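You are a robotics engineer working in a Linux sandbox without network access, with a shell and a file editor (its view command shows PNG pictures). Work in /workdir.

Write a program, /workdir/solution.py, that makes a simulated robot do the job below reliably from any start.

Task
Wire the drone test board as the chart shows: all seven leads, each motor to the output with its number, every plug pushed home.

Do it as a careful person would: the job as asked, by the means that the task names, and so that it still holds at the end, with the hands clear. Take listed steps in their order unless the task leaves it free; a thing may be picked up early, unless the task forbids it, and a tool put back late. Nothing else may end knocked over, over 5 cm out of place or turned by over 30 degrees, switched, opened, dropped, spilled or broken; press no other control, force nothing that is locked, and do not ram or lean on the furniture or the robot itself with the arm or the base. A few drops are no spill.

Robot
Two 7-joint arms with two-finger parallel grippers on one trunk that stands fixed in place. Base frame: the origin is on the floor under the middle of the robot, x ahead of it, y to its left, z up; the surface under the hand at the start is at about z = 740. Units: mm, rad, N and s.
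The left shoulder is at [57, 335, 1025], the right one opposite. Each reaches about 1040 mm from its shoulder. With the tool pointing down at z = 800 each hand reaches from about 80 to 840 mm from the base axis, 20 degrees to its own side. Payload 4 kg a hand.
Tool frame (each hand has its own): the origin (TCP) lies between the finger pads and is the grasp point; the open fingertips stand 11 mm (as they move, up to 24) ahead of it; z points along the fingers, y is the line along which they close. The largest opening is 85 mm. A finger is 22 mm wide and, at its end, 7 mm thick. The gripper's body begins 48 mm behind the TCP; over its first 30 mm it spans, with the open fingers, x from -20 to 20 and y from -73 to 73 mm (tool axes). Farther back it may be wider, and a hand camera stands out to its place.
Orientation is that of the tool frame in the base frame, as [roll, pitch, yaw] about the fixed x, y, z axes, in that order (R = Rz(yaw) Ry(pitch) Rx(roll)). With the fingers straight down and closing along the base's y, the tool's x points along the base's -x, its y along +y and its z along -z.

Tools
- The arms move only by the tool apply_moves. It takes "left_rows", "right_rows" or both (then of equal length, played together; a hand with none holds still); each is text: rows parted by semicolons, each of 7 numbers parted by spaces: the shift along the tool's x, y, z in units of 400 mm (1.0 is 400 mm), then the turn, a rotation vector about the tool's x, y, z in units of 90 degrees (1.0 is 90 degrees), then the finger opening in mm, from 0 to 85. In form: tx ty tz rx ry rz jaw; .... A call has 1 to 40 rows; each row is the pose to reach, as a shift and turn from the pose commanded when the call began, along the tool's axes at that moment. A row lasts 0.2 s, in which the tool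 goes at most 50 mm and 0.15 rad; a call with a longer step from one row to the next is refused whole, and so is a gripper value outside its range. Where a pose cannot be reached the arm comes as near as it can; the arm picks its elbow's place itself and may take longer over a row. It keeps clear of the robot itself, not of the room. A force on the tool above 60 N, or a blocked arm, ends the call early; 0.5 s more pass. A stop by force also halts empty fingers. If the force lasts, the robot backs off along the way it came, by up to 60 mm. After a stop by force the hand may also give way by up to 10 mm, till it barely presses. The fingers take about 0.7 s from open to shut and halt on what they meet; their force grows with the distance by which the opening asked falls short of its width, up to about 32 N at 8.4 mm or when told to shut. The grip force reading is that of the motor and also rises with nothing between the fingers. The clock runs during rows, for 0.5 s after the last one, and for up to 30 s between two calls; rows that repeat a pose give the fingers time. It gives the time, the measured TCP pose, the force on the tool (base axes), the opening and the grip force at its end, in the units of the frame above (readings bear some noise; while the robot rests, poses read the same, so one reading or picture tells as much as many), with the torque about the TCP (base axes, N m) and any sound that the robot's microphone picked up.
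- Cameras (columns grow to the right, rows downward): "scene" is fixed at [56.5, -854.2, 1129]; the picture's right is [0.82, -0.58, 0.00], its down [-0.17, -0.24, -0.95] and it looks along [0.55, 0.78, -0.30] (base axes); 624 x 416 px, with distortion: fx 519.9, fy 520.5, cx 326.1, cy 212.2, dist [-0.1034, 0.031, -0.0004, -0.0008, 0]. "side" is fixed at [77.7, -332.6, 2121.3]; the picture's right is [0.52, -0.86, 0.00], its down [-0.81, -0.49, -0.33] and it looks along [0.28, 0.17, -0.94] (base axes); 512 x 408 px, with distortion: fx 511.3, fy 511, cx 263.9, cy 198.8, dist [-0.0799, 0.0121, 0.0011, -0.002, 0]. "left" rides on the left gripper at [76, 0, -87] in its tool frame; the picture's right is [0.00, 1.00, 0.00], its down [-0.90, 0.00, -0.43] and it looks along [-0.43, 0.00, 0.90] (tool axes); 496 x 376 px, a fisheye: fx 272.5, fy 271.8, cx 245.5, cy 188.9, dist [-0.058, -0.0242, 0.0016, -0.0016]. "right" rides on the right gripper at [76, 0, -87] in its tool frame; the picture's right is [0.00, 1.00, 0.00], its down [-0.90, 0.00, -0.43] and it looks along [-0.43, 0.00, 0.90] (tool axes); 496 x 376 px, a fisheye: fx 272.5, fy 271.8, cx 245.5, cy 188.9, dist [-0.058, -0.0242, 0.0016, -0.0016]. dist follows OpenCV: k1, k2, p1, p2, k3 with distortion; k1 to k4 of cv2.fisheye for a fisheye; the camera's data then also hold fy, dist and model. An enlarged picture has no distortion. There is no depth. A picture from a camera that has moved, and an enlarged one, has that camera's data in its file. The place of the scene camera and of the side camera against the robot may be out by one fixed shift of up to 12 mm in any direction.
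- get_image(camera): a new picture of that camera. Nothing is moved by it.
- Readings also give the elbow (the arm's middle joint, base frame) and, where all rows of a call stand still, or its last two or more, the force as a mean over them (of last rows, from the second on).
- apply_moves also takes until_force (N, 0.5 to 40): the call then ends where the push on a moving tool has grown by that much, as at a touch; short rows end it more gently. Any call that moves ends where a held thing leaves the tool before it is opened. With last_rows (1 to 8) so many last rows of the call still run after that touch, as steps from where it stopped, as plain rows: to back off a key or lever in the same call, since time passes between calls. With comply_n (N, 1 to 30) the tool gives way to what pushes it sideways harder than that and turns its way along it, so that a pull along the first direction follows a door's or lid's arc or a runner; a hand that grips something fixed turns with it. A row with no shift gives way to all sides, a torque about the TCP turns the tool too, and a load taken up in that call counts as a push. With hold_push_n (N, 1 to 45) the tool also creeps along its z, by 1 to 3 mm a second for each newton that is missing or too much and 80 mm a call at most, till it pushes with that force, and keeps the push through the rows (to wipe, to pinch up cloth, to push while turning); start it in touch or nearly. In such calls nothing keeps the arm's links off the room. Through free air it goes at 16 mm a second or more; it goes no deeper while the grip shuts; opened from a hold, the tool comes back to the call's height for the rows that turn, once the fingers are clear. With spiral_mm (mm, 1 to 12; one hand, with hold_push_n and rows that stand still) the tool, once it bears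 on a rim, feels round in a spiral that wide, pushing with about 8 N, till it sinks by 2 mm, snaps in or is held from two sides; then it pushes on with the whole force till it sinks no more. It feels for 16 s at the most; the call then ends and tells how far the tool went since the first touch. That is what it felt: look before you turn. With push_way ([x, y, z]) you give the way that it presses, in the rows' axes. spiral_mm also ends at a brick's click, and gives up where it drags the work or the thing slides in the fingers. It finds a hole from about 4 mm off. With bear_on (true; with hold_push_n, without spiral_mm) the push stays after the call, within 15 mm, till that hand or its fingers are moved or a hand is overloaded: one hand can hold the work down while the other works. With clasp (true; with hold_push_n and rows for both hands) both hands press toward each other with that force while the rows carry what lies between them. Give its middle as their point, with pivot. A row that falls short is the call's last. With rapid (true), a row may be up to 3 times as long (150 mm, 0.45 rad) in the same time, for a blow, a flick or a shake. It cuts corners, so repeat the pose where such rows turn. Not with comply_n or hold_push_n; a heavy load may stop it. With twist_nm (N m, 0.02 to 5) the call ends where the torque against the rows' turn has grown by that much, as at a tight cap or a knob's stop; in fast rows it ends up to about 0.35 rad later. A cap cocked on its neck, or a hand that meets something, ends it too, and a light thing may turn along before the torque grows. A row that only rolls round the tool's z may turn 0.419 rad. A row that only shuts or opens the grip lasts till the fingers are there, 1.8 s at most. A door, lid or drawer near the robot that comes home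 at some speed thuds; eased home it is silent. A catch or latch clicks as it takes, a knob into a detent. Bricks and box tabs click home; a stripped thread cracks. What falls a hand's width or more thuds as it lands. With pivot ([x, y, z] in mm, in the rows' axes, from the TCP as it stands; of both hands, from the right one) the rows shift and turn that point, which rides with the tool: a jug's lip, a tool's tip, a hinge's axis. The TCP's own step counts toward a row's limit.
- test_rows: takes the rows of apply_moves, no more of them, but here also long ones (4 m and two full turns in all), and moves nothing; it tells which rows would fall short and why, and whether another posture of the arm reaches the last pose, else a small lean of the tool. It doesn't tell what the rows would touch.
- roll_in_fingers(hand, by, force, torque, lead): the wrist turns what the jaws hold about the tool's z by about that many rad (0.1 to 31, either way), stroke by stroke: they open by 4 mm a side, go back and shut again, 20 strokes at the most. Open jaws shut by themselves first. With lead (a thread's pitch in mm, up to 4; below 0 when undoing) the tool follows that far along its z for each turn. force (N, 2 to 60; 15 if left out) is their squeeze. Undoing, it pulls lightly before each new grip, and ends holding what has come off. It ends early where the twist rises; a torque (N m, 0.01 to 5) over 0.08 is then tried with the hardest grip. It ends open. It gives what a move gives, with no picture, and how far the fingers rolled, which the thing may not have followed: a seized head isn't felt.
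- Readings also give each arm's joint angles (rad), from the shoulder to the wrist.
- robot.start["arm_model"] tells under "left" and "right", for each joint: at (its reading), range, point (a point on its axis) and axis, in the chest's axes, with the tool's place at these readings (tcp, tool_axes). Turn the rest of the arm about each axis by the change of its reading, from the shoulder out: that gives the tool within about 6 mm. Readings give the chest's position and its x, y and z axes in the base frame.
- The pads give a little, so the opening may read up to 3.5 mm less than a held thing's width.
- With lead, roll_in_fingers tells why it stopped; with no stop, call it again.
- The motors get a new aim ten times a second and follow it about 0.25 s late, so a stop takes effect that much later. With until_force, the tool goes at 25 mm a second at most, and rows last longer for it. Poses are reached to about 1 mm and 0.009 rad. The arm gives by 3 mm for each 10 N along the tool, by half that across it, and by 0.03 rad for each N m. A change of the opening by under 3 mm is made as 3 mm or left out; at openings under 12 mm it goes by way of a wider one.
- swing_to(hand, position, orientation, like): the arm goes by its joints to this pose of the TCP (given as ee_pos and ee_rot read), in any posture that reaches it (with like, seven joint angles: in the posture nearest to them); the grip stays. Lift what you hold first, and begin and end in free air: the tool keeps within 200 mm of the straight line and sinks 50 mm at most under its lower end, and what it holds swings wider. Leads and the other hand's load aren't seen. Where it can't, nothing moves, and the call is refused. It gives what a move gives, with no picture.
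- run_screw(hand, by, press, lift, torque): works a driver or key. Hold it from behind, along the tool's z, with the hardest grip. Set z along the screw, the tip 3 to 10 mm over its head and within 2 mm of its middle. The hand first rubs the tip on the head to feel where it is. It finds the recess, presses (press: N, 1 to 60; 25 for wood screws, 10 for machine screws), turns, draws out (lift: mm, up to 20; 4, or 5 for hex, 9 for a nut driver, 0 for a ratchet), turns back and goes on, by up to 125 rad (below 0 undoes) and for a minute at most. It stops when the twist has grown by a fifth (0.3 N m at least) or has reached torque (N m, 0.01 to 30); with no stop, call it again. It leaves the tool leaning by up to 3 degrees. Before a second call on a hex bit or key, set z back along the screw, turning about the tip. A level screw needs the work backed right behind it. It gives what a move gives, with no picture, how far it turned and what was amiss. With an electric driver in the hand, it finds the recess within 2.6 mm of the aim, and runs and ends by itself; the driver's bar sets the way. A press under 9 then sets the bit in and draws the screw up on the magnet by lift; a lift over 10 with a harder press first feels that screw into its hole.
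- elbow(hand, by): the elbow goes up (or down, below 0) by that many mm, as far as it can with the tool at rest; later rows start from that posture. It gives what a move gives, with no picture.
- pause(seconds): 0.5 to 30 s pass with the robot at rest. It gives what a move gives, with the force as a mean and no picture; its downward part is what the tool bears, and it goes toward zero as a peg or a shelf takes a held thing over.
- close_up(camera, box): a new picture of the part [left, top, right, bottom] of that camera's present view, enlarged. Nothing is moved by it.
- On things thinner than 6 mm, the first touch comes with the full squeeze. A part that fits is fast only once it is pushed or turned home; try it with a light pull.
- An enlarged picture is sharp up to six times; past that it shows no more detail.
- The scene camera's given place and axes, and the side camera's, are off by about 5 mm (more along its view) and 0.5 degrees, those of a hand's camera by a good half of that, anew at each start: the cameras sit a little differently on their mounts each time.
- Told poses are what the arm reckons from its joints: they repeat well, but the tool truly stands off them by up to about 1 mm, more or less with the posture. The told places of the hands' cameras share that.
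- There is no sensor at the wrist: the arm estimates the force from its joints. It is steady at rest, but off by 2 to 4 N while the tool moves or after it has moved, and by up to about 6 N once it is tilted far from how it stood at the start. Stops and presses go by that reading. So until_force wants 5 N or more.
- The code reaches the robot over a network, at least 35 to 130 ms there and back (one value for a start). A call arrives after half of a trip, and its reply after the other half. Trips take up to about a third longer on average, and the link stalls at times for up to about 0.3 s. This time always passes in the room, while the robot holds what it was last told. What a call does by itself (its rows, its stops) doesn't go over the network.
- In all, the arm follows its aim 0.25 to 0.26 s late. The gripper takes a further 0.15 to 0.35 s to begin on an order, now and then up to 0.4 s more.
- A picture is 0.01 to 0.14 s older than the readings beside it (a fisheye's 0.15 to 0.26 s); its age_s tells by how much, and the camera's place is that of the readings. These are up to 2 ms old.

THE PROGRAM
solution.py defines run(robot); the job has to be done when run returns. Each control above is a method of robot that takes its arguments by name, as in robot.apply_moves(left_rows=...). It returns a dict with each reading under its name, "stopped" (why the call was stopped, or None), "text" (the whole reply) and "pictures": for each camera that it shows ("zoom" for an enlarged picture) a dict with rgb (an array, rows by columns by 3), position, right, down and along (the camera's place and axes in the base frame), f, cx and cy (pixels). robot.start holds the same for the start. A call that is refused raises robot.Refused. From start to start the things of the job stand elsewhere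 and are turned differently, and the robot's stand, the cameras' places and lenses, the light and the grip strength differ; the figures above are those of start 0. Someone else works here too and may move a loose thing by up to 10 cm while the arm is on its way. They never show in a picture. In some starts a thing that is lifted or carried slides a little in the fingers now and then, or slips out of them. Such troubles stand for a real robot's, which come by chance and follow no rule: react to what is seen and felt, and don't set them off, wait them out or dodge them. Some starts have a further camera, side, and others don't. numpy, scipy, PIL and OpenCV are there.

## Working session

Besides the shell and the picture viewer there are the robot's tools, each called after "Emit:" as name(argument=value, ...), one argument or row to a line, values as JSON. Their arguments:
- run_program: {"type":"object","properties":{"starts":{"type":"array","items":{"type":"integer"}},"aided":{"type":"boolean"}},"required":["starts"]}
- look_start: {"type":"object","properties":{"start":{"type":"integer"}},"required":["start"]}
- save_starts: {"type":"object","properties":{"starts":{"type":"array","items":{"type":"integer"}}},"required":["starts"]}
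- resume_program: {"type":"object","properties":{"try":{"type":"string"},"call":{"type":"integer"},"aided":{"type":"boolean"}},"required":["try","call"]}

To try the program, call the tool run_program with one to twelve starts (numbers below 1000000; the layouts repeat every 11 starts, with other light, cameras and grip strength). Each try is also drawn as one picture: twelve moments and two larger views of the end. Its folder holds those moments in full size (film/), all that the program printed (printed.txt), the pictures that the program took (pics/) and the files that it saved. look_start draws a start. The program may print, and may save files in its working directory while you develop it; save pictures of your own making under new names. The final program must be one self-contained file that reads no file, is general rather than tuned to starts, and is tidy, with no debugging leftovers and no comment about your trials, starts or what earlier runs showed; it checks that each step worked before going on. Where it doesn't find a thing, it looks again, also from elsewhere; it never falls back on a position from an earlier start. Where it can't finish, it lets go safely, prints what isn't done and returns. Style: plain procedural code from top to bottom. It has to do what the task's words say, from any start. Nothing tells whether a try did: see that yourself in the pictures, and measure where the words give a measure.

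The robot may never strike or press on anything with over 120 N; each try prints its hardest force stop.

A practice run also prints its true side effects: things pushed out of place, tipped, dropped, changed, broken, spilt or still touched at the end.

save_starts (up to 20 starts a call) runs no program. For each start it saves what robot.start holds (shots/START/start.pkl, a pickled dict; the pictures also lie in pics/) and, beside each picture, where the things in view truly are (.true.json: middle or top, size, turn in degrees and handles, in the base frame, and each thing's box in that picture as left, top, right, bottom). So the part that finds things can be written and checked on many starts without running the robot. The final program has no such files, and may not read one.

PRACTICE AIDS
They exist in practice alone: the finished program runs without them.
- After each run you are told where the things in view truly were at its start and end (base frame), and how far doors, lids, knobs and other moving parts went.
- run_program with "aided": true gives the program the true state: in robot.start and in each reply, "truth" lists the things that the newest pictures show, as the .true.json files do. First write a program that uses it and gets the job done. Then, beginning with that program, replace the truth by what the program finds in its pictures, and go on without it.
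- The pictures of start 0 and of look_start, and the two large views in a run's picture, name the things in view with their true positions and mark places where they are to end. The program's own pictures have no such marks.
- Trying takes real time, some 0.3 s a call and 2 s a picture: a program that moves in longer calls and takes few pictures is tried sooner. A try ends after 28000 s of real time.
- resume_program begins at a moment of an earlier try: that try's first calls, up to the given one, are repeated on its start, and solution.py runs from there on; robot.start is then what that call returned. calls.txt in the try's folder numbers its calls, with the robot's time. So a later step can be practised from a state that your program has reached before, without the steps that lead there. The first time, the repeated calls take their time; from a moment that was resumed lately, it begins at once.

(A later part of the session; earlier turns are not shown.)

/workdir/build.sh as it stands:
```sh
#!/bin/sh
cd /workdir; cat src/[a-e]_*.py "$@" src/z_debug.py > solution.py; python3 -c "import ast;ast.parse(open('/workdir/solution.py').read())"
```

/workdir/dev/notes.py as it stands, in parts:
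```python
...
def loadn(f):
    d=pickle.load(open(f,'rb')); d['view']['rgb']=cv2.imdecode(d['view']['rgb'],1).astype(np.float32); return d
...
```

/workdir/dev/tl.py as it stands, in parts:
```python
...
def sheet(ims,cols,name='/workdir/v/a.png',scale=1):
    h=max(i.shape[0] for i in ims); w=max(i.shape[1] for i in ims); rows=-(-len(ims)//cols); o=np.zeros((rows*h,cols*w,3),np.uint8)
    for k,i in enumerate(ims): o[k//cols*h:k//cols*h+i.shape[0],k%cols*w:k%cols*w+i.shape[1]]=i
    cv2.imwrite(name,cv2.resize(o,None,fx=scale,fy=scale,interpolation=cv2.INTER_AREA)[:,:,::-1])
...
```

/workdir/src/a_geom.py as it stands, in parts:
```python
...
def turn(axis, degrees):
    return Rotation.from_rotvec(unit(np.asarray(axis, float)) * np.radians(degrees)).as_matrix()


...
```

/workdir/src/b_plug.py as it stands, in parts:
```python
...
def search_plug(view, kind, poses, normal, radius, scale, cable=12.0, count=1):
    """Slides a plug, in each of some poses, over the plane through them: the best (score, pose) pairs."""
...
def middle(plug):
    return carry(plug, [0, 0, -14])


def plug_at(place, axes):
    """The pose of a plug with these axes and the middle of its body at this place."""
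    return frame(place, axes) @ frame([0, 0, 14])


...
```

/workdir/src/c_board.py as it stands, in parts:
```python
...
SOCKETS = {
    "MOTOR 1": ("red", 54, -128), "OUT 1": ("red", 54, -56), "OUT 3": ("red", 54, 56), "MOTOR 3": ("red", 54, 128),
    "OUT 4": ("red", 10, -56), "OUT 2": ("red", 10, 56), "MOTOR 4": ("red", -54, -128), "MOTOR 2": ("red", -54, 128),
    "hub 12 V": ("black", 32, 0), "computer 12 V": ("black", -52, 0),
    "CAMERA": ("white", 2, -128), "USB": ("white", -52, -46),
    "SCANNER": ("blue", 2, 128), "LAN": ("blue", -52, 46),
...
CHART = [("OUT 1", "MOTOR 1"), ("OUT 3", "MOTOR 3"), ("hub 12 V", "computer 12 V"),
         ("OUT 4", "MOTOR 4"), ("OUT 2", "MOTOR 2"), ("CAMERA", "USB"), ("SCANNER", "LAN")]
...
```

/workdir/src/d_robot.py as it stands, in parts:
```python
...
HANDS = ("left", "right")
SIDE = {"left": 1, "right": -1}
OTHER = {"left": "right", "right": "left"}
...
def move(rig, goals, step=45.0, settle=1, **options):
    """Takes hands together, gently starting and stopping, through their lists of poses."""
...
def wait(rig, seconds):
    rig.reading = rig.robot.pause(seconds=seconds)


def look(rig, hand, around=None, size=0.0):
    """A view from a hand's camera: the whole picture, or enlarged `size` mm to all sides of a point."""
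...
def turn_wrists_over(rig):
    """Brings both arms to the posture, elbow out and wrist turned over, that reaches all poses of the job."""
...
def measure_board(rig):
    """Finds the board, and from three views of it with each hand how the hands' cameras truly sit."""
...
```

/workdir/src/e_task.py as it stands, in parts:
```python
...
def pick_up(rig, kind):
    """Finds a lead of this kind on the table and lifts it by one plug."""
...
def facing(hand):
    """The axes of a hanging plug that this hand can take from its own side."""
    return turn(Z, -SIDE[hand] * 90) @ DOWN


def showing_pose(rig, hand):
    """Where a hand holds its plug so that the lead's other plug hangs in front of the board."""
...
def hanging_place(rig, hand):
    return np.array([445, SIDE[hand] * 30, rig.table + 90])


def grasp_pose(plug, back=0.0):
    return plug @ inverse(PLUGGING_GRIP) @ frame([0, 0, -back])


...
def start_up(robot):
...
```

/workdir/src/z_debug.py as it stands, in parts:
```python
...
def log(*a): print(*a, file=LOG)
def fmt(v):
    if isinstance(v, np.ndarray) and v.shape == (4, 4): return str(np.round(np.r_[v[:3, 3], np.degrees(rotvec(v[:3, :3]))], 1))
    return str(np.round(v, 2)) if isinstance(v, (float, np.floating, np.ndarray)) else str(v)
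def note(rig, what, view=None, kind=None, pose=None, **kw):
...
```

```bash
cd /workdir && cat src/e_task.py src/z_debug.py dev/x1.py dev/notes.py dev/tl.py
```

```text
# ---------------------------------------------------------------- taking a lead up
# A plug is pushed in from the plugging grip: the fingers on its narrow sides, the tool leaning by LEAN
# from its axis so that the cable passes the gripper and the camera sees the pins. A lying plug can't
# be gripped so; a hanging one can. So one hand lifts the lead and the hands take turns at its hanging end.

LEAN = 32.0
PLUGGING_GRIP = inverse(frame([0, 0, -19], turn(Y, -LEAN)) @ frame([0, 0, -13]))
FINGER_REACH = 23.0


def on_board(rig, point, margin=0.0):
    return bool(np.all(abs(carry(inverse(rig.board), point)[:2]) < BOARD_HALF + margin))


def lying_plugs(rig, kind, hand):
    """What may be plugs of this kind on the table under a hand's camera, as (score, pose) pairs."""
    view = look(rig, hand)
    poses = [lying(kind, view["pose"][:3, 3] + [80, 0, 0], rig.table, a) for a in range(0, 360, 12)]
    return [(score, plug) for score, plug in search_plug(view, kind, poses, Z, 300, 0.8, cable=22, count=10)
            if score > 0.22 and not on_board(rig, middle(plug))]


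def finger_room(rig, view, kind, plug):
    """How much of the table beside a lying plug, where the fingers go, is taken up by something else."""
    half = PLUGS[kind]["body"][1] / 2
    along, across = np.meshgrid(np.arange(-26, -1.0), np.r_[half + 2:half + 13, -half - 12:-half - 1])
    points = carry(plug, np.dstack([0 * along, across, along]))
    points[..., 2] = rig.table + 3
    free = colour_maps(sample(view["rgb"], project(view, points)), table_tints(view["rgb"]))["table"]
    return float(np.mean(free < 0.3))


def pick_up(rig, kind):
    """Finds a lead of this kind on the table and lifts it by one plug."""
    rig.jaw.update(left=85, right=85)
    move(rig, {hand: [rest_pose(hand)] for hand in HANDS})
    found = [(score, plug, hand) for hand in HANDS for score, plug in lying_plugs(rig, kind, hand)
             if SIDE[hand] * (middle(plug)[1] - rig.board[1, 3]) > 0]
    found.sort(key=lambda f: middle(f[1])[0] / 400 - f[0])
    for _, guess, hand in found:
        place = middle(guess)
        rig.jaw[hand] = PLUGS[kind]["body"][1] + 12
        move(rig, {hand: [frame([*place[:2], rig.table + 105], DOWN)]}, settle=2)
        view = look(rig, hand, place, 60)
        (score, rough), = search_plug(view, kind, [lying(kind, place, rig.table, a) for a in range(0, 360, 10)], Z, 20, 1.6, cable=16)
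        plug, share = fit_plug(view, kind, rough, rough, np.array([1.5, 4, 4, 10, 5, 5]))
        crowded = finger_room(rig, view, kind, plug)
        note(rig, "lying", view, kind, plug, score=score, share=share, crowded=crowded, band=band_side(view, plug))
        if score < 0.25 or share < 0.4 or (kind == "red" and band_side(view, plug) > 0):
            continue
        degrees = wrap(heading(plug[:3, 2]) - 180)
        axes = turn(Z, degrees) @ DOWN
        grasp = frame([*middle(plug)[:2], rig.table + FINGER_REACH + (5.2 if crowded > 0.03 else 2)], axes)
        move(rig, {hand: [shifted(grasp, 16 * Z)]})
        move(rig, {hand: [grasp]}, step=8, until_force=8)
        width = set_jaw(rig, hand, 0)
        if abs(width - PLUGS[kind]["body"][1]) > 3:
            set_jaw(rig, hand, PLUGS[kind]["body"][1] + 12)
            move(rig, {hand: [shifted(grasp, 100 * Z)]})
            raise Trouble("the fingers missed the plug")
        rig.held[hand] = "flat"
        back = -unit(plug[:3, 2] * [1, 1, 0])
        move(rig, {hand: [shifted(grasp, 40 * Z), shifted(grasp, 170 * Z + 60 * back), shifted(grasp, 325 * Z + 70 * back)]}, step=35, settle=0)
        move(rig, {hand: [frame([450, SIDE[hand] * 390, rig.table + 350], turn(Z, -SIDE[hand] * 90) @ DOWN)]}, settle=0)
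        return
    raise Trouble(f"no {kind} lead is to be seen")


def facing(hand):
    """The axes of a hanging plug that this hand can take from its own side."""
    return turn(Z, -SIDE[hand] * 90) @ DOWN


def showing_pose(rig, hand):
    """Where a hand holds its plug so that the lead's other plug hangs in front of the board."""
    if isinstance(rig.held[hand], str):
        return frame([445, SIDE[hand] * 70, rig.table + 345], facing(hand))
    way = turn(Z, -SIDE[hand] * 45) @ X
    axes = turn(np.cross(Z, way), 80) @ facing(OTHER[hand]) @ turn(Y, 180)
    return plug_at(hanging_place(rig, OTHER[hand]) + 75 * way + 248 * Z, axes) @ inverse(PLUGGING_GRIP)


def hanging_place(rig, hand):
    return np.array([445, SIDE[hand] * 30, rig.table + 90])


def grasp_pose(plug, back=0.0):
    return plug @ inverse(PLUGGING_GRIP) @ frame([0, 0, -back])


def watch_hanging(rig, hand, kind, expected):
    """The pose of the hanging plug, once it has all but stopped swinging."""
    poses = [plug_at(middle(expected), turn(Z, a) @ expected[:3, :3]) for a in range(-84, 85, 12)]
    misses = 0
    for _ in range(12):
        views = []
        for _ in range(3):
            views.append(look(rig, hand, middle(expected), 62))
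            time.sleep(0.12)
        fits = []
        for view in views:
            (score, rough), = search_plug(view, kind, poses, Z, 55, 1.4)
            plug, share = fit_plug(view, kind, rough, rough, np.array([10, 10, 10, 8, 8, 15]))
            note(rig, "hanging", view, kind, plug, score=score, share=share, band=band_side(view, plug))
            if score > 0.15 and share > 0.45:
                fits.append(plug)
        if len(fits) < 3:
            misses += 1
            if misses > 3:
                break
            wait(rig, 2)
            continue
        places = np.array([middle(plug) for plug in fits])
        swing = np.linalg.norm(places - places.mean(axis=0), axis=1).max()
        if swing < 2.5:
            return plug_at(places.mean(axis=0), between(fits[0], fits[2], 0.5)[:3, :3])
        wait(rig, float(np.clip(3 * np.log(swing / 2), 0.5, 5)))
    raise Trouble("the hanging plug is not to be made out")


def plug_in_hand(rig, hand, kind, view, expected):
    """The held plug's pose in the tool's frame, from a view of that hand's camera."""
    at = view["told"] @ inverse(rig.seat[hand])
    plug, share = fit_plug(view, kind, at @ expected, at @ expected, np.array([3, 1, 3, 1, 6, 1]))
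    note(rig, "held", view, kind, plug, share=share, grip=inverse(PLUGGING_GRIP) @ inverse(at) @ plug)
    return inverse(at) @ plug


def take_hanging(rig, hand, kind):
    """This hand takes the plug that hangs from the other hand, in the plugging grip."""
    holder = OTHER[hand]
    expected = plug_at(hanging_place(rig, hand), facing(hand))
    rig.jaw[hand] = 60
    move(rig, {holder: [showing_pose(rig, holder)], hand: [grasp_pose(expected, 85)]}, step=35)
    plug = watch_hanging(rig, hand, kind, expected)
    move(rig, {hand: [grasp_pose(plug, 60)]}, settle=2)
    view = look(rig, hand, middle(plug), 35)
    closer, share = fit_plug(view, kind, plug, plug, np.array([3, 3, 2, 3, 3, 8]), (3, 2, 1.5, 1, 0.6, 0.4))
    note(rig, "closer", view, kind, closer, share=share)
    if share > 0.5:
        plug = closer
    move(rig, {hand: [grasp_pose(plug, 30), grasp_pose(plug)]}, step=25)
    grip = inverse(tool(rig, hand)) @ plug
    width = set_jaw(rig, hand, 0)
    if abs(width - PLUGS[kind]["body"][1]) > 2:
        raise Trouble("the fingers missed the hanging plug")
    grip = frame(grip[:3, 3] * [1, 0, 1], PLUGGING_GRIP[:3, :3])
    rig.held[hand] = plug_in_hand(rig, hand, kind, look(rig, hand, middle(tool(rig, hand) @ grip), 30), grip)


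def let_hang(rig, hand):
    """This hand lets its plug go, low down, while the other hand takes over holding the lead up."""
    holder = OTHER[hand]
    goal = showing_pose(rig, holder)
    low = frame([450, SIDE[hand] * 150, rig.table + 150], facing(hand))
    move(rig, {holder: [shifted(between(tool(rig, holder), goal, 0.5), 20 * X), goal],
               hand: [shifted(low, [0, SIDE[hand] * 20, 70]), low]})
    set_jaw(rig, hand, 60)
    rig.held[hand] = None
    move(rig, {hand: [shifted(low, [0, SIDE[hand] * 40, 40])]}, settle=0)


# ---------------------------------------------------------------- plugging in

def over(rig, hand, socket, height):
    """The tool's pose that holds its plug straight over a socket, the tip that high above it."""
    return shifted(socket, (PLUGS[rig.kind]["nose"] + height) * Z) @ inverse(rig.held[hand])


def side_by_side(rig):
    """From the hand-over, both hands come side by side with their plugs pointing down."""
    move(rig, {hand: [grasp_pose(frame([x, SIDE[hand] * 88, rig.table + z], turn(Z, -SIDE[hand] * degrees) @ DOWN))
                      for x, z, degrees in ((460, 170, 90), (475, 200, 45), (510, 210, 0))] for hand in HANDS}, settle=0)


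def push_in(rig, hand, name):
    kind = rig.kind
    socket = socket_pose(rig.board, name)
    move(rig, {hand: [over(rig, hand, socket, 8)]}, step=25, settle=2)
    view = look(rig, hand, socket[:3, 3] + 22 * Z, 38)
    rig.held[hand] = plug_in_hand(rig, hand, kind, view, rig.held[hand])
    seen, share = board_in_view(view, rig.board, [name], np.array([1, 1, 0.7, 0.1, 0.1, 0.3]), (1.5, 1, 0.6, 0.4))
    note(rig, "socket", view, name, seen, share=share, off=socket_pose(seen, name)[:3, 3] - socket[:3, 3])
    if share > 0.6:
        socket = socket_pose(seen, name)
    move(rig, {hand: [over(rig, hand, socket, 2)]}, step=10)
    nose = PLUGS[kind]["nose"]

    def gap():
        return (tool(rig, hand) @ rig.held[hand])[2, 3] - socket[2, 3]

    move(rig, {hand: [over(rig, hand, socket, -nose - 6)]}, step=3, until_force=7)
    note(rig, "touch", gap=gap())
    at = tool(rig, hand)
    way = [float(v) for v in at[:3, :3].T @ turn(Y, -14) @ -Z]
    if gap() > nose - 2.7:
        play(rig, {hand: at}, {hand: [at] * 3}, hold_push_n=12, spiral_mm=3, push_way=[float(v) for v in at[:3, :3].T @ -Z])
        note(rig, "spiral", gap=gap())
        at = tool(rig, hand)
    play(rig, {hand: at}, {hand: [at] * 8}, hold_push_n=32, push_way=way)
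    note(rig, "pushed", gap=gap())
    if "heard" not in rig.reading["text"]:
        raise Trouble("no click")
    rig.seated.add(name)
    set_jaw(rig, hand, PLUGS[kind]["body"][1] + 14)
    rig.held[hand] = None
    at = tool(rig, hand)
    move(rig, {hand: [at @ frame([0, 0, -45]), shifted(at @ frame([0, 0, -130]), 50 * Z)]}, settle=0)


def wire_lead(rig, pair):
    rig.kind = kind = SOCKETS[pair[0]][0]
    pick_up(rig, kind)
    first = next(hand for hand in HANDS if rig.held[hand] is not None)
    take_hanging(rig, OTHER[first], kind)
    let_hang(rig, first)
    take_hanging(rig, first, kind)
    side_by_side(rig)
    inner, outer = sorted(pair, key=lambda name: (abs(SOCKETS[name][2]), -SOCKETS[name][1]))
    waiter = "left" if SOCKETS[outer][2] >= 0 else "right"
    hand = OTHER[waiter]
    socket = socket_pose(rig.board, inner)
    aside = shifted(socket, [-25, SIDE[waiter] * 170, 0])
    move(rig, {hand: [over(rig, hand, socket, 150), over(rig, hand, socket, 45)],
               waiter: [over(rig, waiter, aside, 150), over(rig, waiter, aside, 60)]}, settle=0)
    push_in(rig, hand, inner)
    move(rig, {hand: [rest_pose(hand)]}, settle=0)
    move(rig, {waiter: [over(rig, waiter, socket_pose(rig.board, outer), 45)]}, settle=0)
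    push_in(rig, waiter, outer)


def start_up(robot):
    rig = SimpleNamespace(robot=robot, reading=robot.start, jaw={"left": 85, "right": 85}, seated=set(),
                          held={"left": None, "right": None}, mount={"left": np.eye(4), "right": np.eye(4)}, lens={}, seat={})
    for hand in HANDS:
        rig.lens[hand] = look(rig, hand)
        rig.seat[hand] = inverse(tool(rig, hand)) @ rig.lens[hand]["told"]
    return rig


def run(robot):
    rig = start_up(robot)
    turn_wrists_over(rig)
    measure_board(rig)
    for pair in CHART:
        wire_lead(rig, pair)

# ======== development hooks
import pickle, traceback
np.set_printoptions(precision=2, suppress=True, linewidth=200)
LOG = open("log.txt", "w", buffering=1); NOTE = [0]; CALLS = [0]
def log(*a): print(*a, file=LOG)
def fmt(v):
    if isinstance(v, np.ndarray) and v.shape == (4, 4): return str(np.round(np.r_[v[:3, 3], np.degrees(rotvec(v[:3, :3]))], 1))
    return str(np.round(v, 2)) if isinstance(v, (float, np.floating, np.ndarray)) else str(v)
def note(rig, what, view=None, kind=None, pose=None, **kw):
    s = "t=%.1f c=%d %s " % (rig.reading["t"], CALLS[0], what)
    if view is not None:
        NOTE[0] += 1; name = "n%03d_%s" % (NOTE[0], what); s = name[:4] + " " + s + str(kind) + " "
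        im = view["rgb"].astype(np.uint8)
        pickle.dump(dict(view=dict(view, rgb=cv2.imencode(".png", im)[1]), kind=kind, pose=pose, kw=kw, board=rig.board, seat=rig.seat, table=getattr(rig, "table", 740)), open(name + ".pkl", "wb"))
        if pose is not None and kind in PLUGS:
            s += "at %s axis %s yaw %.0f " % (np.round(middle(pose), 1), pose[:3, 2], heading(pose[:3, 1]) - 90)
    log(s + " ".join("%s=%s" % (k, fmt(v)) for k, v in kw.items()))
class Spy:
    def __init__(s, robot): s.robot = robot; s.start = robot.start; s.Refused = robot.Refused
    def __getattr__(s, name):
        def call(**kw):
            CALLS[0] += 1
            try: r = getattr(s.robot, name)(**kw)
            except s.Refused as e: log("  refused", name, e); raise
            if "left_ee_pos" in r:
                hs = [h for h in HANDS if h + "_rows" in kw or kw.get("hand") == h]
                o = {k: v for k, v in kw.items() if "rows" not in k and k not in ("push_way", "like", "orientation")}
                log("  c%d t=%.1f %s %s" % (CALLS[0], r["t"], name[:5], o or ""), " | ".join("%s %s q=%s F=%s w=%.1f" % (h[0], np.round(r[h + "_ee_pos"], 1), np.round(r[h + "_joint angles"][3:], 1), r[h + "_force"], r[h + "_gripper_width"]) for h in hs))
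                for l in r["text"].split("\n"):
                    if l and not l.startswith(("t:", "left_", "right_", "chest", "left joints allow", "right joints allow", "truth")): log("     >>", l[:200])
            return r
        return call
real_run = run
def run(robot):
    t0 = time.time()
    try: real_run(Spy(robot))
    except Exception as e: log(traceback.format_exc()); print("FAILED", repr(e))
    print("real %.0f s" % (time.time() - t0))

def run(robot):
    rig = start_up(robot)
    turn_wrists_over(rig)
    measure_board(rig)
    log(fmt(rig.board), [fmt(m) for m in rig.mount.values()])
    k = int(robot.start["left_ee_pos"][0] * 10) % 4
    k = {5399: 0, 4730: 1, 4739: 2, 5049: 3}.get(int(round(robot.start["left_ee_pos"][0] * 10)), k)
    wire_lead(rig, CHART[[0, 2, 5, 6][k]])
    for hand in HANDS: move(rig, {hand: [rest_pose(hand)]})
exec(open('/workdir/dev/tl.py').read()); exec(open('/workdir/src/c_board.py').read())
def loadn(f):
    d=pickle.load(open(f,'rb')); d['view']['rgb']=cv2.imdecode(d['view']['rgb'],1).astype(np.float32); return d
def picture(f):
    d=loadn(f); v=d['view']; im=v['rgb'].astype(np.uint8).copy()
    if d['pose'] is not None:
        if d['kind'] in PLUGS: draw(v,d['kind'],d['pose'],im)
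        else:
            for q in project(v,carry(d['pose'],socket_outlines([d['kind']])[0])): cv2.circle(im,tuple(np.round(q*8).astype(int).tolist()),7,(0,255,255),-1,cv2.LINE_AA,3)
    cv2.putText(im,f.split('/')[-2][:3]+f.split('/')[-2][9:]+' '+f.split('/')[-1][:-4],(4,18),0,0.6,(255,0,0),2); return im
if __name__=='__main__':
    cols,scale=int(sys.argv[1]),float(sys.argv[2]); F=[]
    for a in sys.argv[3:]:
        run,ns=a.split(':'); run=run.replace('_','_start')
        for n in ns.split(','): F+=glob.glob('/workdir/runs/%s/n%03d_*.pkl'%(run,int(n)))
    sheet([picture(f) for f in F],cols,scale=scale)
import pickle,glob,json,sys,time
TABLE=740.0
exec(open('/workdir/src/a_geom.py').read()); exec(open('/workdir/src/b_plug.py').read())
np.set_printoptions(precision=2,suppress=True,linewidth=160)
def load(f): return as_view(pickle.load(open(f,'rb')),np.eye(4))
def draw(view,kind,pose,im=None,col=(255,0,255)):
    im=view['rgb'].astype(np.uint8).copy() if im is None else im
    P,T=plug_outline(view,kind,pose)
    for q in project(view,carry(pose,P)): cv2.circle(im,tuple(np.round(q*8).astype(int).tolist()),7,col,-1,cv2.LINE_AA,3)
    return im
def sheet(ims,cols,name='/workdir/v/a.png',scale=1):
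    h=max(i.shape[0] for i in ims); w=max(i.shape[1] for i in ims); rows=-(-len(ims)//cols); o=np.zeros((rows*h,cols*w,3),np.uint8)
    for k,i in enumerate(ims): o[k//cols*h:k//cols*h+i.shape[0],k%cols*w:k%cols*w+i.shape[1]]=i
    cv2.imwrite(name,cv2.resize(o,None,fx=scale,fy=scale,interpolation=cv2.INTER_AREA)[:,:,::-1])
def mid(p): return carry(p,[0,0,-14])
```

```bash
cd /workdir && ls runs runs/013_start1 && for s in 1 2 3; do echo == $s; grep -v '^  c\|>>' runs/013_start$s/log.txt | cut -c1-220 | head -50; done
```

```text
runs:
002_start0
003_start0
004_start0
005_start0
006_start0
007_start0
008_start0
009_start0
010_start0
011_start0
012_start1
012_start2
012_start3
012_start4
013_start0
013_start1
013_start2
013_start3

runs/013_start1:
calls.txt
film
film.png
log.txt
n001_lying.pkl
n002_hanging.pkl
n003_hanging.pkl
n004_hanging.pkl
n005_hanging.pkl
n006_hanging.pkl
n007_hanging.pkl
n008_closer.pkl
n009_held.pkl
n010_hanging.pkl
n011_hanging.pkl
n012_hanging.pkl
n013_hanging.pkl
n014_hanging.pkl
n015_hanging.pkl
n016_closer.pkl
n017_held.pkl
n018_held.pkl
n019_socket.pkl
pics
printed.txt
solution.py
== 1
  refused swing_to it found no way there; nothing moved
[604.6 -49.6 776.8   0.    0.   -0.1] ['[ 1.9  0.9  3.  -0.1 -0.1 -0.1]', '[-1.7  1.3  1.8  0.  -0.6  0. ]']
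n001 t=66.1 c=27 lying black at [537.1 317.5 745. ] axis [-1.    0.07 -0.02] yaw -4 score=0.49 share=0.65 crowded=0.0 band=-0.0
n002 t=81.6 c=36 hanging black at [443.5  17.2 826.4] axis [ 0.    0.12 -0.99] yaw 8 score=0.44 share=0.59 band=-0.01
n003 t=81.6 c=36 hanging black at [443.1  13.5 827. ] axis [ 0.    0.11 -0.99] yaw 8 score=0.45 share=0.57 band=0.0
n004 t=81.6 c=36 hanging black at [443.   11.8 826.7] axis [ 0.   0.1 -1. ] yaw 8 score=0.44 share=0.6 band=-0.01
n005 t=85.2 c=40 hanging black at [442.3   5.4 825.1] axis [-0.    0.03 -1.  ] yaw 9 score=0.45 share=0.61 band=-0.0
n006 t=85.2 c=40 hanging black at [442.3   5.2 825.3] axis [-0.    0.04 -1.  ] yaw 9 score=0.45 share=0.62 band=-0.01
n007 t=85.2 c=40 hanging black at [442.2   5.  825.4] axis [-0.    0.04 -1.  ] yaw 9 score=0.45 share=0.62 band=-0.0
n008 t=91.1 c=42 closer black at [442.9   5.5 826. ] axis [-0.01  0.07 -1.  ] yaw 6 share=0.16
n009 t=94.6 c=45 held black at [438.6   4.3 826.7] axis [ 0.07  0.05 -1.  ] yaw 9 share=0.19 grip=[ 2.5 -0.1 -1.  -0.2 -4.2 -0.2]
n010 t=106.3 c=53 hanging black at [464.   56.4 823.6] axis [-0.07  0.03 -1.  ] yaw -186 score=0.3 share=0.65 band=-0.01
n011 t=106.3 c=53 hanging black at [462.1  75.1 845.1] axis [-0.01 -0.22 -0.98] yaw -168 score=0.3 share=0.61 band=0.02
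n012 t=106.3 c=53 hanging black at [462.6  73.7 845.2] axis [-0.01 -0.22 -0.98] yaw -168 score=0.3 share=0.6 band=0.01
n013 t=113.6 c=57 hanging black at [465.1  53.1 825.6] axis [-0.05 -0.06 -1.  ] yaw -184 score=0.3 share=0.57 band=-0.01
n014 t=113.6 c=57 hanging black at [465.4  50.7 823.6] axis [-0.06  0.   -1.  ] yaw -186 score=0.3 share=0.64 band=-0.0
n015 t=113.6 c=57 hanging black at [465.3  52.3 825.7] axis [-0.05 -0.05 -1.  ] yaw -185 score=0.3 share=0.56 band=-0.02
n016 t=119.3 c=59 closer black at [463.3  53.4 825.6] axis [-0.04  0.02 -1.  ] yaw -186 share=0.51
n017 t=122.8 c=62 held black at [470.3  52.6 827.9] axis [-0.06  0.03 -1.  ] yaw -186 share=0.43 grip=[ 6.9  0.2 -3.2 -0.  -0.7 -0.4]
n018 t=139.5 c=67 held black at [635.9 -51.  812.2] axis [-0.    0.03 -1.  ] yaw -0 share=0.34 grip=[ 2.7  0.1 -1.  -1.7 -4.2 -0.3]
n019 t=139.5 c=67 socket hub 12 V share=0.88 off=[-0.48  0.25  0.32]
Traceback (most recent call last):
  File "solution.py", line 855, in run
    try: real_run(Spy(robot))
         ~~~~~~~~^^^^^^^^^^^^
  File "solution.py", line 817, in run
    wire_lead(rig, CHART[[0, 2, 5, 6][k]])
    ~~~~~~~~~^^^^^^^^^^^^^^^^^^^^^^^^^^^^^
  File "solution.py", line 788, in wire_lead
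    push_in(rig, hand, inner)
    ~~~~~~~^^^^^^^^^^^^^^^^^^
  File "solution.py", line 748, in push_in
    move(rig, {hand: [over(rig, hand, socket, 2)]}, step=10)
    ~~~~^^^^^^^^^^^^^^^^^^^^^^^^^^^^^^^^^^^^^^^^^^^^^^^^^^^^
  File "solution.py", line 490, in move
    raise Trouble(f"the {hand} hand ended {mm:.0f} mm and {degrees:.0f} degrees short of its goal")
<run_path>.Trouble: the right hand ended 8 mm and 0 degrees short of its goal

== 2
[604.4 -50.1 776.5   0.    0.    0. ] ['[-0.2  0.1 -2.9  0.3 -0.1 -0.3]', '[-0.7  3.4  0.1  0.1 -0.1  0.4]']
n001 t=59.5 c=25 lying white at [440.5 334.9 745.4] axis [-1.    0.02  0.05] yaw -1 score=0.84 share=0.74 crowded=0.0 band=-0.0
n002 t=74.7 c=34 hanging white at [441.1  27.6 817.4] axis [-0.   -0.27 -0.96] yaw 50 score=0.65 share=0.51 band=0.0
n003 t=74.7 c=34 hanging white at [441.8  16.1 823.2] axis [-0.   -0.09 -1.  ] yaw -221 score=0.64 share=0.47 band=-0.0
n004 t=74.7 c=34 hanging white at [442.   20.5 818.7] axis [-0.   -0.1  -0.99] yaw -228 score=0.64 share=0.5 band=-0.01
n005 t=80.5 c=38 hanging white at [443.6  -5.6 827.1] axis [ 0.   -0.11 -0.99] yaw -219 score=0.62 share=0.5 band=-0.01
n006 t=80.5 c=38 hanging white at [443.6  -5.4 826.9] axis [ 0.   -0.12 -0.99] yaw -219 score=0.62 share=0.5 band=-0.01
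n007 t=80.5 c=38 hanging white at [443.6  -4.8 826.7] axis [ 0.   -0.13 -0.99] yaw -220 score=0.62 share=0.49 band=-0.0
n008 t=85.0 c=40 closer white at [443.4  -5.3 826.7] axis [ 0.01 -0.09 -1.  ] yaw -219 share=0.05
Traceback (most recent call last):
  File "solution.py", line 855, in run
    try: real_run(Spy(robot))
         ~~~~~~~~^^^^^^^^^^^^
  File "solution.py", line 817, in run
    wire_lead(rig, CHART[[0, 2, 5, 6][k]])
    ~~~~~~~~~^^^^^^^^^^^^^^^^^^^^^^^^^^^^^
  File "solution.py", line 777, in wire_lead
    take_hanging(rig, OTHER[first], kind)
    ~~~~~~~~~~~~^^^^^^^^^^^^^^^^^^^^^^^^^
  File "solution.py", line 708, in take_hanging
    raise Trouble("the fingers missed the hanging plug")
<run_path>.Trouble: the fingers missed the hanging plug

== 3
[605.7 -50.1 776.    0.    0.   -0.1] ['[-0.6 -1.4 -1.4 -0.2  0.3  0.3]', '[ 1.5 -1.2 -0.5 -0.  -0.3 -0.1]']
n001 t=59.9 c=25 lying blue at [ 541.  -416.6  743.4] axis [-0.99 -0.14 -0.01] yaw 8 score=0.69 share=0.91 crowded=0.0 band=0.01
n002 t=75.1 c=34 hanging blue at [459.3 -29.4 823.4] axis [ 0.07  0.47 -0.88] yaw -163 score=0.74 share=0.51 band=-0.0
n003 t=75.1 c=34 hanging blue at [456.8 -20.4 824.6] axis [ 0.06  0.48 -0.88] yaw -163 score=0.76 share=0.49 band=-0.0
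n004 t=75.1 c=34 hanging blue at [455.   -2.8 832.3] axis [ 0.07 -0.29 -0.95] yaw -171 score=0.77 share=0.46 band=0.02
n005 t=82.2 c=38 hanging blue at [446.4  26.8 837.6] axis [ 0.04 -0.21 -0.98] yaw -175 score=0.78 share=0.49 band=0.02
n006 t=82.2 c=38 hanging blue at [446.4  26.6 837.4] axis [ 0.04 -0.21 -0.98] yaw -175 score=0.77 share=0.49 band=0.02
n007 t=82.2 c=38 hanging blue at [446.4  26.7 837.5] axis [ 0.04 -0.21 -0.98] yaw -175 score=0.78 share=0.48 band=0.02
n008 t=87.5 c=40 closer blue at [445.5  26.5 837.1] axis [ 0.02 -0.21 -0.98] yaw -172 share=0.13
Traceback (most recent call last):
  File "solution.py", line 855, in run
    try: real_run(Spy(robot))
         ~~~~~~~~^^^^^^^^^^^^
  File "solution.py", line 817, in run
    wire_lead(rig, CHART[[0, 2, 5, 6][k]])
    ~~~~~~~~~^^^^^^^^^^^^^^^^^^^^^^^^^^^^^
  File "solution.py", line 777, in wire_lead
    take_hanging(rig, OTHER[first], kind)
    ~~~~~~~~~~~~^^^^^^^^^^^^^^^^^^^^^^^^^
  File "solution.py", line 708, in take_hanging
    raise Trouble("the fingers missed the hanging plug")
<run_path>.Trouble: the fingers missed the hanging plug
```

View /workdir/start0/pics/000_side.png

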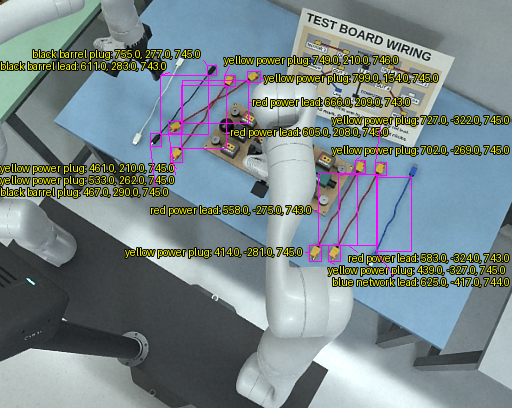

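```bash
cd /workdir && python3 dev/notes.py 4 0.75 013_1:7,8,9,15 013_1:16,17,18 013_2:7,8 013_3:7,8 013_0:7 && python3 - <<'E'
exec(open('/workdir/dev/notes.py').read().split("if __name__")[0])
d=loadn('/workdir/runs/013_start1/n007_hanging.pkl'); print(d['view']['rgb'].shape, d['view']['focal'], d['view']['pose'])
E
ls runs/013_start0
```

```text
(496, 496, 3) [722.5 722.5] [[  -1.     -0.      0.02  446.07]
 [   0.01    0.53    0.84 -191.02]
 [  -0.01    0.84   -0.53  952.56]
 [   0.      0.      0.      1.  ]]
calls.txt
film
film.png
log.txt
n001_lying.pkl
n002_hanging.pkl
n003_hanging.pkl
n004_hanging.pkl
n005_hanging.pkl
n006_hanging.pkl
n007_hanging.pkl
n008_hanging.pkl
n009_hanging.pkl
n010_hanging.pkl
n011_closer.pkl
n012_held.pkl
n013_hanging.pkl
n014_hanging.pkl
n015_hanging.pkl
n016_hanging.pkl
n017_hanging.pkl
n018_hanging.pkl
n019_hanging.pkl
n020_hanging.pkl
n021_hanging.pkl
n022_hanging.pkl
n023_hanging.pkl
n024_hanging.pkl
n025_closer.pkl
n026_held.pkl
n027_held.pkl
n028_socket.pkl
pics
printed.txt
solution.py
```

View /workdir/v/a.png

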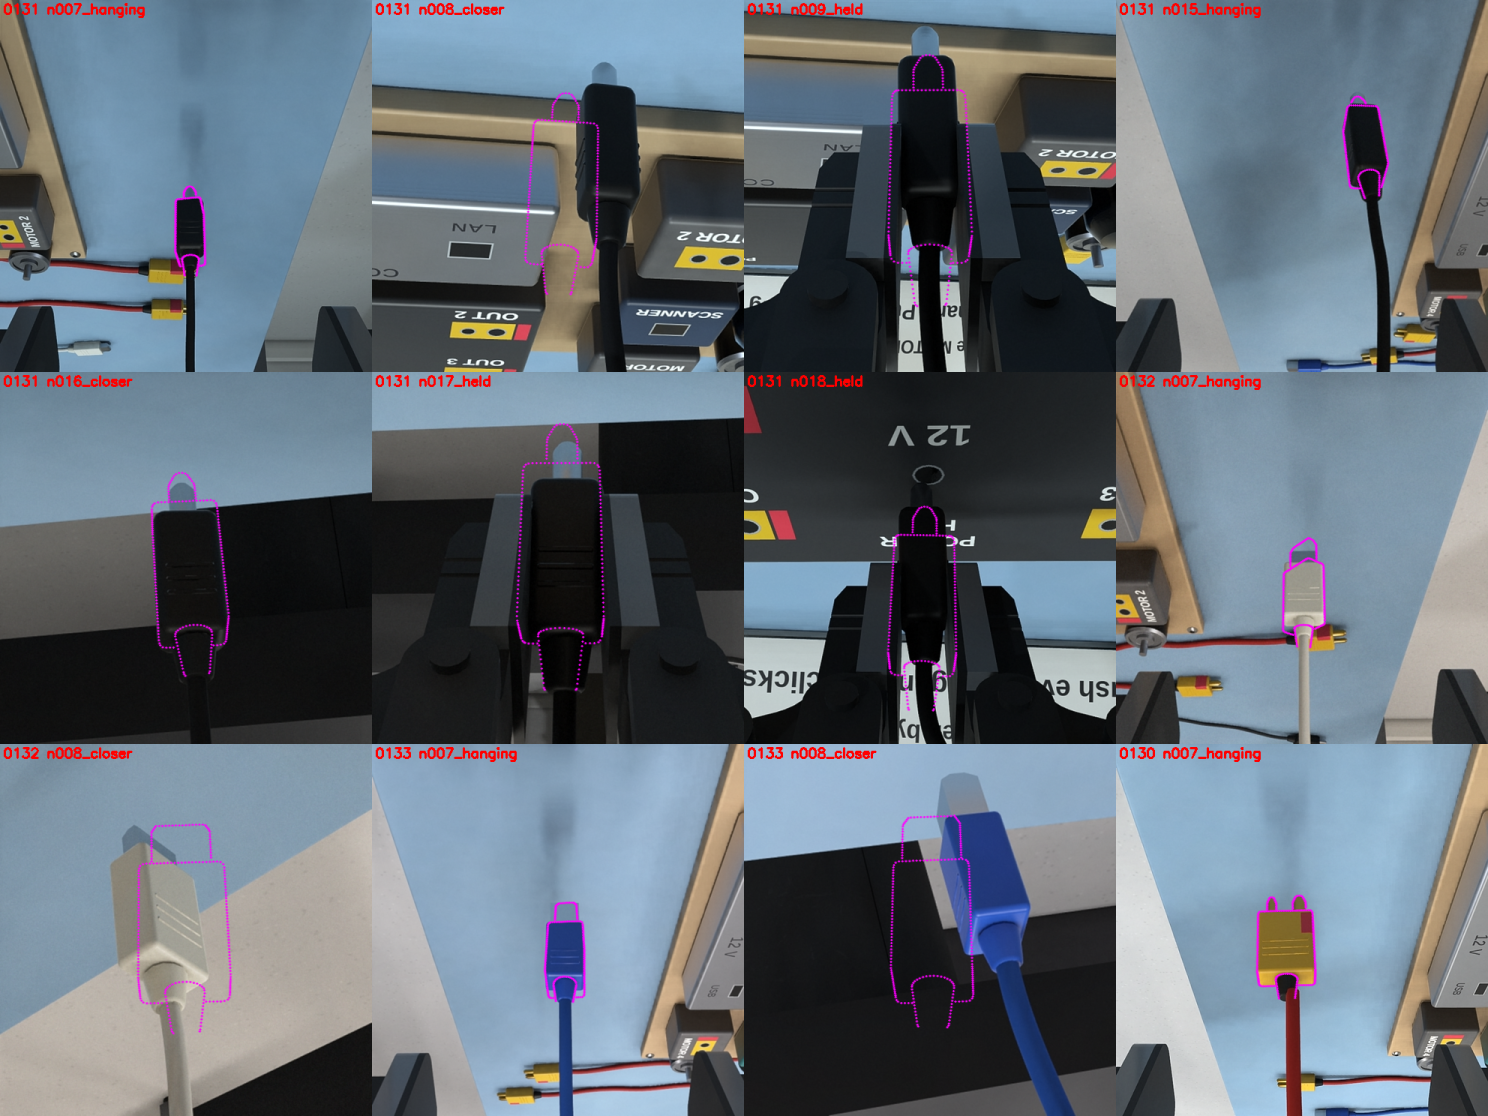

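```bash
cd /workdir && cat > dev/x2.py <<'E'

def run(robot):
    rig = start_up(robot)
    turn_wrists_over(rig)
    measure_board(rig)
    log(fmt(rig.board), [fmt(m) for m in rig.mount.values()])
    k = {5399: 0, 4730: 1, 4739: 2, 5049: 3}.get(int(round(robot.start["left_ee_pos"][0] * 10)), 0)
    rig.kind = kind = SOCKETS[CHART[[0, 2, 5, 6][k]][0]][0]
    pick_up(rig, kind)
    holder = next(hand for hand in HANDS if rig.held[hand] is not None)
    hand = OTHER[holder]
    expected = plug_at(hanging_place(rig, hand), facing(hand))
    rig.jaw[hand] = 85
    move(rig, {holder: [showing_pose(rig, holder)], hand: [grasp_pose(expected, 85)]}, step=35)
    wait(rig, 14)
    view = look(rig, hand, middle(expected), 62)
    (score, rough), = search_plug(view, kind, [expected], Z, 55, 1.4)
    note(rig, "hanging", view, kind, rough, score=score)
    expected = rough
    note(rig, "holder", look(rig, holder, middle(expected), 40), kind, expected)
    for yaw, lean, back in ((-30, 0, 70), (-60, 0, 70), (-90, 0, 70), (-45, 25, 70), (0, 25, 70), (0, -20, 85), (0, 0, 50), (0, 0, 70), (30, 0, 70), (55, 0, 70)):
        p = plug_at(middle(expected), turn(Z, -SIDE[hand] * yaw) @ expected[:3, :3] @ turn(Y, -lean))
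        try: move(rig, {hand: [grasp_pose(p, back)]}, settle=3)
        except Trouble as e: log("trouble", e)
        note(rig, "multi", look(rig, hand, middle(expected), 40), kind, expected, yaw=yaw, lean=lean)
    r = robot.get_image(camera=hand)
    log([t for t in r.get("truth", []) if "plug" in str(t.get("name"))])
E
./build.sh dev/x2.py
```

```text
(no output)
```

Emit:
run_program(
  starts=[0,1,2,3],
  aided=true,
)

```text
start 0: the program ran to its end; ended at 113 s after 55 calls; force stops 0; side effects: ib power two a is still touched; picture: runs/014_start0/film.png
truly, at the start (base frame, mm): red power lead middle [605.0, 208.0, 745.0]; yellow power plug middle [461.0, 210.0, 745.0], turned -92.0 degrees; yellow power plug middle [749.0, 210.0, 746.0], turned -89.0 degrees; red power lead middle [558.0, -275.0, 743.0]; yellow power plug middle [414.0, -281.0, 745.0], turned -88.0 degrees; yellow power plug middle [702.0, -269.0, 745.0], turned -88.0 degrees; red power lead middle [666.0, 209.0, 743.0]; yellow power plug middle [533.0, 262.0, 745.0], turned -111.0 degrees; yellow power plug middle [799.0, 154.0, 745.0], turned -112.0 degrees; red power lead middle [583.0, -324.0, 743.0]; yellow power plug middle [439.0, -327.0, 745.0], turned -89.0 degrees; yellow power plug middle [727.0, -322.0, 745.0], turned -89.0 degrees; black barrel lead middle [611.0, 283.0, 743.0]; black barrel plug middle [467.0, 290.0, 745.0], turned -92.0 degrees; black barrel plug middle [755.0, 277.0, 745.0], turned -92.0 degrees; blue network lead middle [625.0, -417.0, 744.0]
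truly, at the end (base frame, mm): red power lead middle [605.0, 208.0, 745.0]; yellow power plug middle [461.0, 210.0, 745.0], turned -92.0 degrees; yellow power plug middle [749.0, 210.0, 746.0], turned -89.0 degrees; red power lead middle [442.0, 6.0, 971.0]; yellow power plug middle [443.0, -71.0, 1066.0], turned 0.0 degrees; yellow power plug middle [442.0, 26.0, 831.0], turned 0.0 degrees; red power lead middle [666.0, 209.0, 743.0]; yellow power plug middle [533.0, 262.0, 745.0], turned -111.0 degrees; yellow power plug middle [799.0, 154.0, 745.0], turned -112.0 degrees; red power lead middle [583.0, -324.0, 743.0]; yellow power plug middle [439.0, -327.0, 745.0], turned -89.0 degrees; yellow power plug middle [727.0, -322.0, 745.0], turned -89.0 degrees; black barrel lead middle [611.0, 283.0, 743.0]; black barrel plug middle [467.0, 290.0, 745.0], turned -92.0 degrees; black barrel plug middle [755.0, 277.0, 745.0], turned -92.0 degrees; blue network lead middle [625.0, -417.0, 744.0]
real 160 s

start 1: the program ran to its end; ended at 120 s after 57 calls; force stops 0; side effects: ib supply a is still touched; picture: runs/014_start1/film.png
truly, at the start (base frame, mm): red power lead middle [600.0, 168.0, 743.0]; yellow power plug middle [457.0, 182.0, 745.0], turned -96.0 degrees; yellow power plug middle [744.0, 153.0, 745.0], turned -96.0 degrees; red power lead middle [692.0, -321.0, 746.0]; yellow power plug middle [549.0, -302.0, 746.0], turned -98.0 degrees; yellow power plug middle [835.0, -332.0, 745.0], turned -92.0 degrees; red power lead middle [602.0, 245.0, 743.0]; yellow power plug middle [458.0, 253.0, 745.0], turned -93.0 degrees; yellow power plug middle [746.0, 238.0, 745.0], turned -93.0 degrees; red power lead middle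 [658.0, -321.0, 743.0]; yellow power plug middle [521.0, -364.0, 745.0], turned -78.0 degrees; yellow power plug middle [791.0, -265.0, 745.0], turned -67.0 degrees; black barrel lead middle [679.0, 307.0, 743.0]; black barrel plug middle [535.0, 317.0, 745.0], turned -94.0 degrees; black barrel plug middle [822.0, 298.0, 745.0], turned -94.0 degrees; blue network lead middle [587.0, -395.0, 744.0]
truly, at the end (base frame, mm): red power lead middle [600.0, 168.0, 743.0]; yellow power plug middle [457.0, 182.0, 745.0], turned -96.0 degrees; yellow power plug middle [744.0, 153.0, 745.0], turned -96.0 degrees; red power lead middle [692.0, -321.0, 746.0]; yellow power plug middle [549.0, -302.0, 746.0], turned -98.0 degrees; yellow power plug middle [835.0, -332.0, 745.0], turned -92.0 degrees; red power lead middle [602.0, 245.0, 743.0]; yellow power plug middle [458.0, 253.0, 745.0], turned -93.0 degrees; yellow power plug middle [746.0, 238.0, 745.0], turned -93.0 degrees; red power lead middle [658.0, -321.0, 743.0]; yellow power plug middle [521.0, -364.0, 745.0], turned -78.0 degrees; yellow power plug middle [791.0, -265.0, 745.0], turned -67.0 degrees; black barrel lead middle [445.0, 21.0, 961.0]; black barrel plug middle [445.0, 74.0, 1066.0], turned -180.0 degrees; black barrel plug middle [445.0, 18.0, 818.0], turned -180.0 degrees; blue network lead middle [587.0, -395.0, 744.0]
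real 171 s

start 2: the program ran to its end; ended at 113 s after 55 calls; force stops 0; side effects: ib video a is still touched; picture: runs/014_start2/film.png
truly, at the start (base frame, mm): red power lead middle [577.0, 186.0, 743.0]; yellow power plug middle [434.0, 168.0, 745.0], turned -83.0 degrees; yellow power plug middle [720.0, 204.0, 745.0], turned -83.0 degrees; red power lead middle [665.0, -270.0, 743.0]; yellow power plug middle [521.0, -272.0, 745.0], turned -89.0 degrees; yellow power plug middle [809.0, -269.0, 745.0], turned -89.0 degrees; red power lead middle [682.0, 261.0, 743.0]; yellow power plug middle [538.0, 253.0, 745.0], turned -87.0 degrees; yellow power plug middle [826.0, 268.0, 745.0], turned -87.0 degrees; red power lead middle [697.0, -349.0, 743.0]; yellow power plug middle [554.0, -368.0, 745.0], turned -83.0 degrees; yellow power plug middle [840.0, -331.0, 745.0], turned -83.0 degrees; black barrel lead middle [573.0, 342.0, 743.0]; black barrel plug middle [439.0, 392.0, 745.0], turned -108.0 degrees; black barrel plug middle [708.0, 293.0, 745.0], turned -107.0 degrees; blue network lead middle [594.0, -316.0, 744.0]
truly, at the end (base frame, mm): red power lead middle [577.0, 186.0, 743.0]; yellow power plug middle [434.0, 168.0, 745.0], turned -83.0 degrees; yellow power plug middle [720.0, 204.0, 745.0], turned -83.0 degrees; red power lead middle [665.0, -270.0, 743.0]; yellow power plug middle [521.0, -272.0, 745.0], turned -89.0 degrees; yellow power plug middle [809.0, -269.0, 745.0], turned -89.0 degrees; red power lead middle [682.0, 261.0, 743.0]; yellow power plug middle [538.0, 253.0, 745.0], turned -87.0 degrees; yellow power plug middle [826.0, 268.0, 745.0], turned -87.0 degrees; red power lead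 middle [697.0, -349.0, 743.0]; yellow power plug middle [554.0, -368.0, 745.0], turned -83.0 degrees; yellow power plug middle [840.0, -331.0, 745.0], turned -83.0 degrees; black barrel lead middle [573.0, 340.0, 743.0]; black barrel plug middle [439.0, 392.0, 745.0], turned -108.0 degrees; black barrel plug middle [708.0, 293.0, 745.0], turned -107.0 degrees; blue network lead middle [594.0, -316.0, 744.0]
real 164 s

start 3: the program ran to its end; ended at 113 s after 55 calls; force stops 0; side effects: ib network a is still touched; picture: runs/014_start3/film.png
truly, at the start (base frame, mm): red power lead middle [655.0, 216.0, 743.0]; yellow power plug middle [516.0, 180.0, 745.0], turned -75.0 degrees; yellow power plug middle [795.0, 253.0, 745.0], turned -75.0 degrees; red power lead middle [578.0, -279.0, 743.0]; yellow power plug middle [435.0, -296.0, 745.0], turned -83.0 degrees; yellow power plug middle [721.0, -262.0, 745.0], turned -83.0 degrees; red power lead middle [666.0, 286.0, 744.0]; yellow power plug middle [526.0, 252.0, 746.0], turned -74.0 degrees; yellow power plug middle [807.0, 315.0, 745.0], turned -78.0 degrees; red power lead middle [548.0, -342.0, 743.0]; yellow power plug middle [404.0, -356.0, 745.0], turned -84.0 degrees; yellow power plug middle [691.0, -329.0, 745.0], turned -84.0 degrees; black barrel lead middle [569.0, 219.0, 743.0]; black barrel plug middle [425.0, 220.0, 745.0], turned -91.0 degrees; black barrel plug middle [712.0, 214.0, 746.0], turned -95.0 degrees; blue network lead middle [680.0, -397.0, 744.0]
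truly, at the end (base frame, mm): red power lead middle [655.0, 216.0, 743.0]; yellow power plug middle [516.0, 180.0, 745.0], turned -75.0 degrees; yellow power plug middle [795.0, 253.0, 745.0], turned -75.0 degrees; red power lead middle [578.0, -279.0, 743.0]; yellow power plug middle [435.0, -296.0, 745.0], turned -83.0 degrees; yellow power plug middle [721.0, -262.0, 745.0], turned -83.0 degrees; red power lead middle [666.0, 286.0, 744.0]; yellow power plug middle [526.0, 252.0, 746.0], turned -74.0 degrees; yellow power plug middle [807.0, 315.0, 745.0], turned -78.0 degrees; red power lead middle [548.0, -342.0, 743.0]; yellow power plug middle [404.0, -356.0, 745.0], turned -84.0 degrees; yellow power plug middle [691.0, -329.0, 745.0], turned -84.0 degrees; black barrel lead middle [569.0, 219.0, 743.0]; black barrel plug middle [425.0, 220.0, 745.0], turned -91.0 degrees; black barrel plug middle [712.0, 214.0, 746.0], turned -95.0 degrees; blue network lead middle [446.0, 0.0, 968.0]
real 166 s
```

```bash
cd /workdir && cat > dev/raw.py <<'E'
exec(open('/workdir/dev/notes.py').read().split("if __name__")[0])
cols,scale=int(sys.argv[1]),float(sys.argv[2]); F=[]
for a in sys.argv[3:]:
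    run,ns=a.split(':'); run=run.replace('_','_start')
    for n in ns.split(','): F+=glob.glob('/workdir/runs/%s/n%03d_*.pkl'%(run,int(n)))
ims=[]
for f in F:
    im=loadn(f)['view']['rgb'].astype(np.uint8).copy(); cv2.putText(im,f.split('/')[-2][:3]+f.split('/')[-2][9:]+' '+f.split('/')[-1][:-4],(4,18),0,0.6,(255,0,0),2); ims.append(im)
sheet(ims,cols,scale=scale)
E
python3 dev/raw.py 5 0.62 014_1:3,4,6,8,10 014_2:3,4,6,8,10 014_3:3,4,6,8,10; grep -h trouble runs/014_start*/log.txt; tail -1 runs/014_start1/log.txt | cut -c1-900
```

```text
trouble the left hand ended 25 mm and 22 degrees short of its goal
trouble the left hand ended 64 mm and 63 degrees short of its goal
trouble the right hand ended 20 mm and 18 degrees short of its goal
trouble the right hand ended 61 mm and 59 degrees short of its goal
trouble the right hand ended 23 mm and 20 degrees short of its goal
trouble the right hand ended 62 mm and 61 degrees short of its goal
trouble the left hand ended 24 mm and 20 degrees short of its goal
trouble the left hand ended 61 mm and 61 degrees short of its goal
[{'name': 'yellow power plug', 'centre': [457.0, 182.0, 745.0], 'size': [21.0, 11.0, 46.0], 'yaw': -96.0, 'tilt': 90, 'foot_top_z': [740.0, 751.0]}, {'name': 'yellow power plug', 'centre': [744.0, 153.0, 745.0], 'size': [21.0, 11.0, 46.0], 'yaw': -96.0, 'tilt': 90, 'foot_top_z': [740.0, 751.0]}, {'name': 'yellow power plug', 'centre': [549.0, -302.0, 746.0], 'size': [21.0, 11.0, 46.0], 'yaw': -98.0, 'tilt': 90, 'foot_top_z': [740.0, 751.0]}, {'name': 'yellow power plug', 'centre': [835.0, -332.0, 745.0], 'size': [21.0, 11.0, 46.0], 'yaw': -92.0, 'tilt': 90, 'foot_top_z': [740.0, 751.0]}, {'name': 'yellow power plug', 'centre': [458.0, 253.0, 745.0], 'size': [21.0, 11.0, 46.0], 'yaw': -93.0, 'tilt': 90,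 'foot_top_z': [740.0, 751.0]}, {'name': 'yellow power plug', 'centre': [746.0, 238.0, 745.0], 'size': [21.0, 11.0, 46.0], 'yaw': -93.0, 'tilt': 90, 'foot_top_z': [740.0, 751.0]}, {'name': 
```

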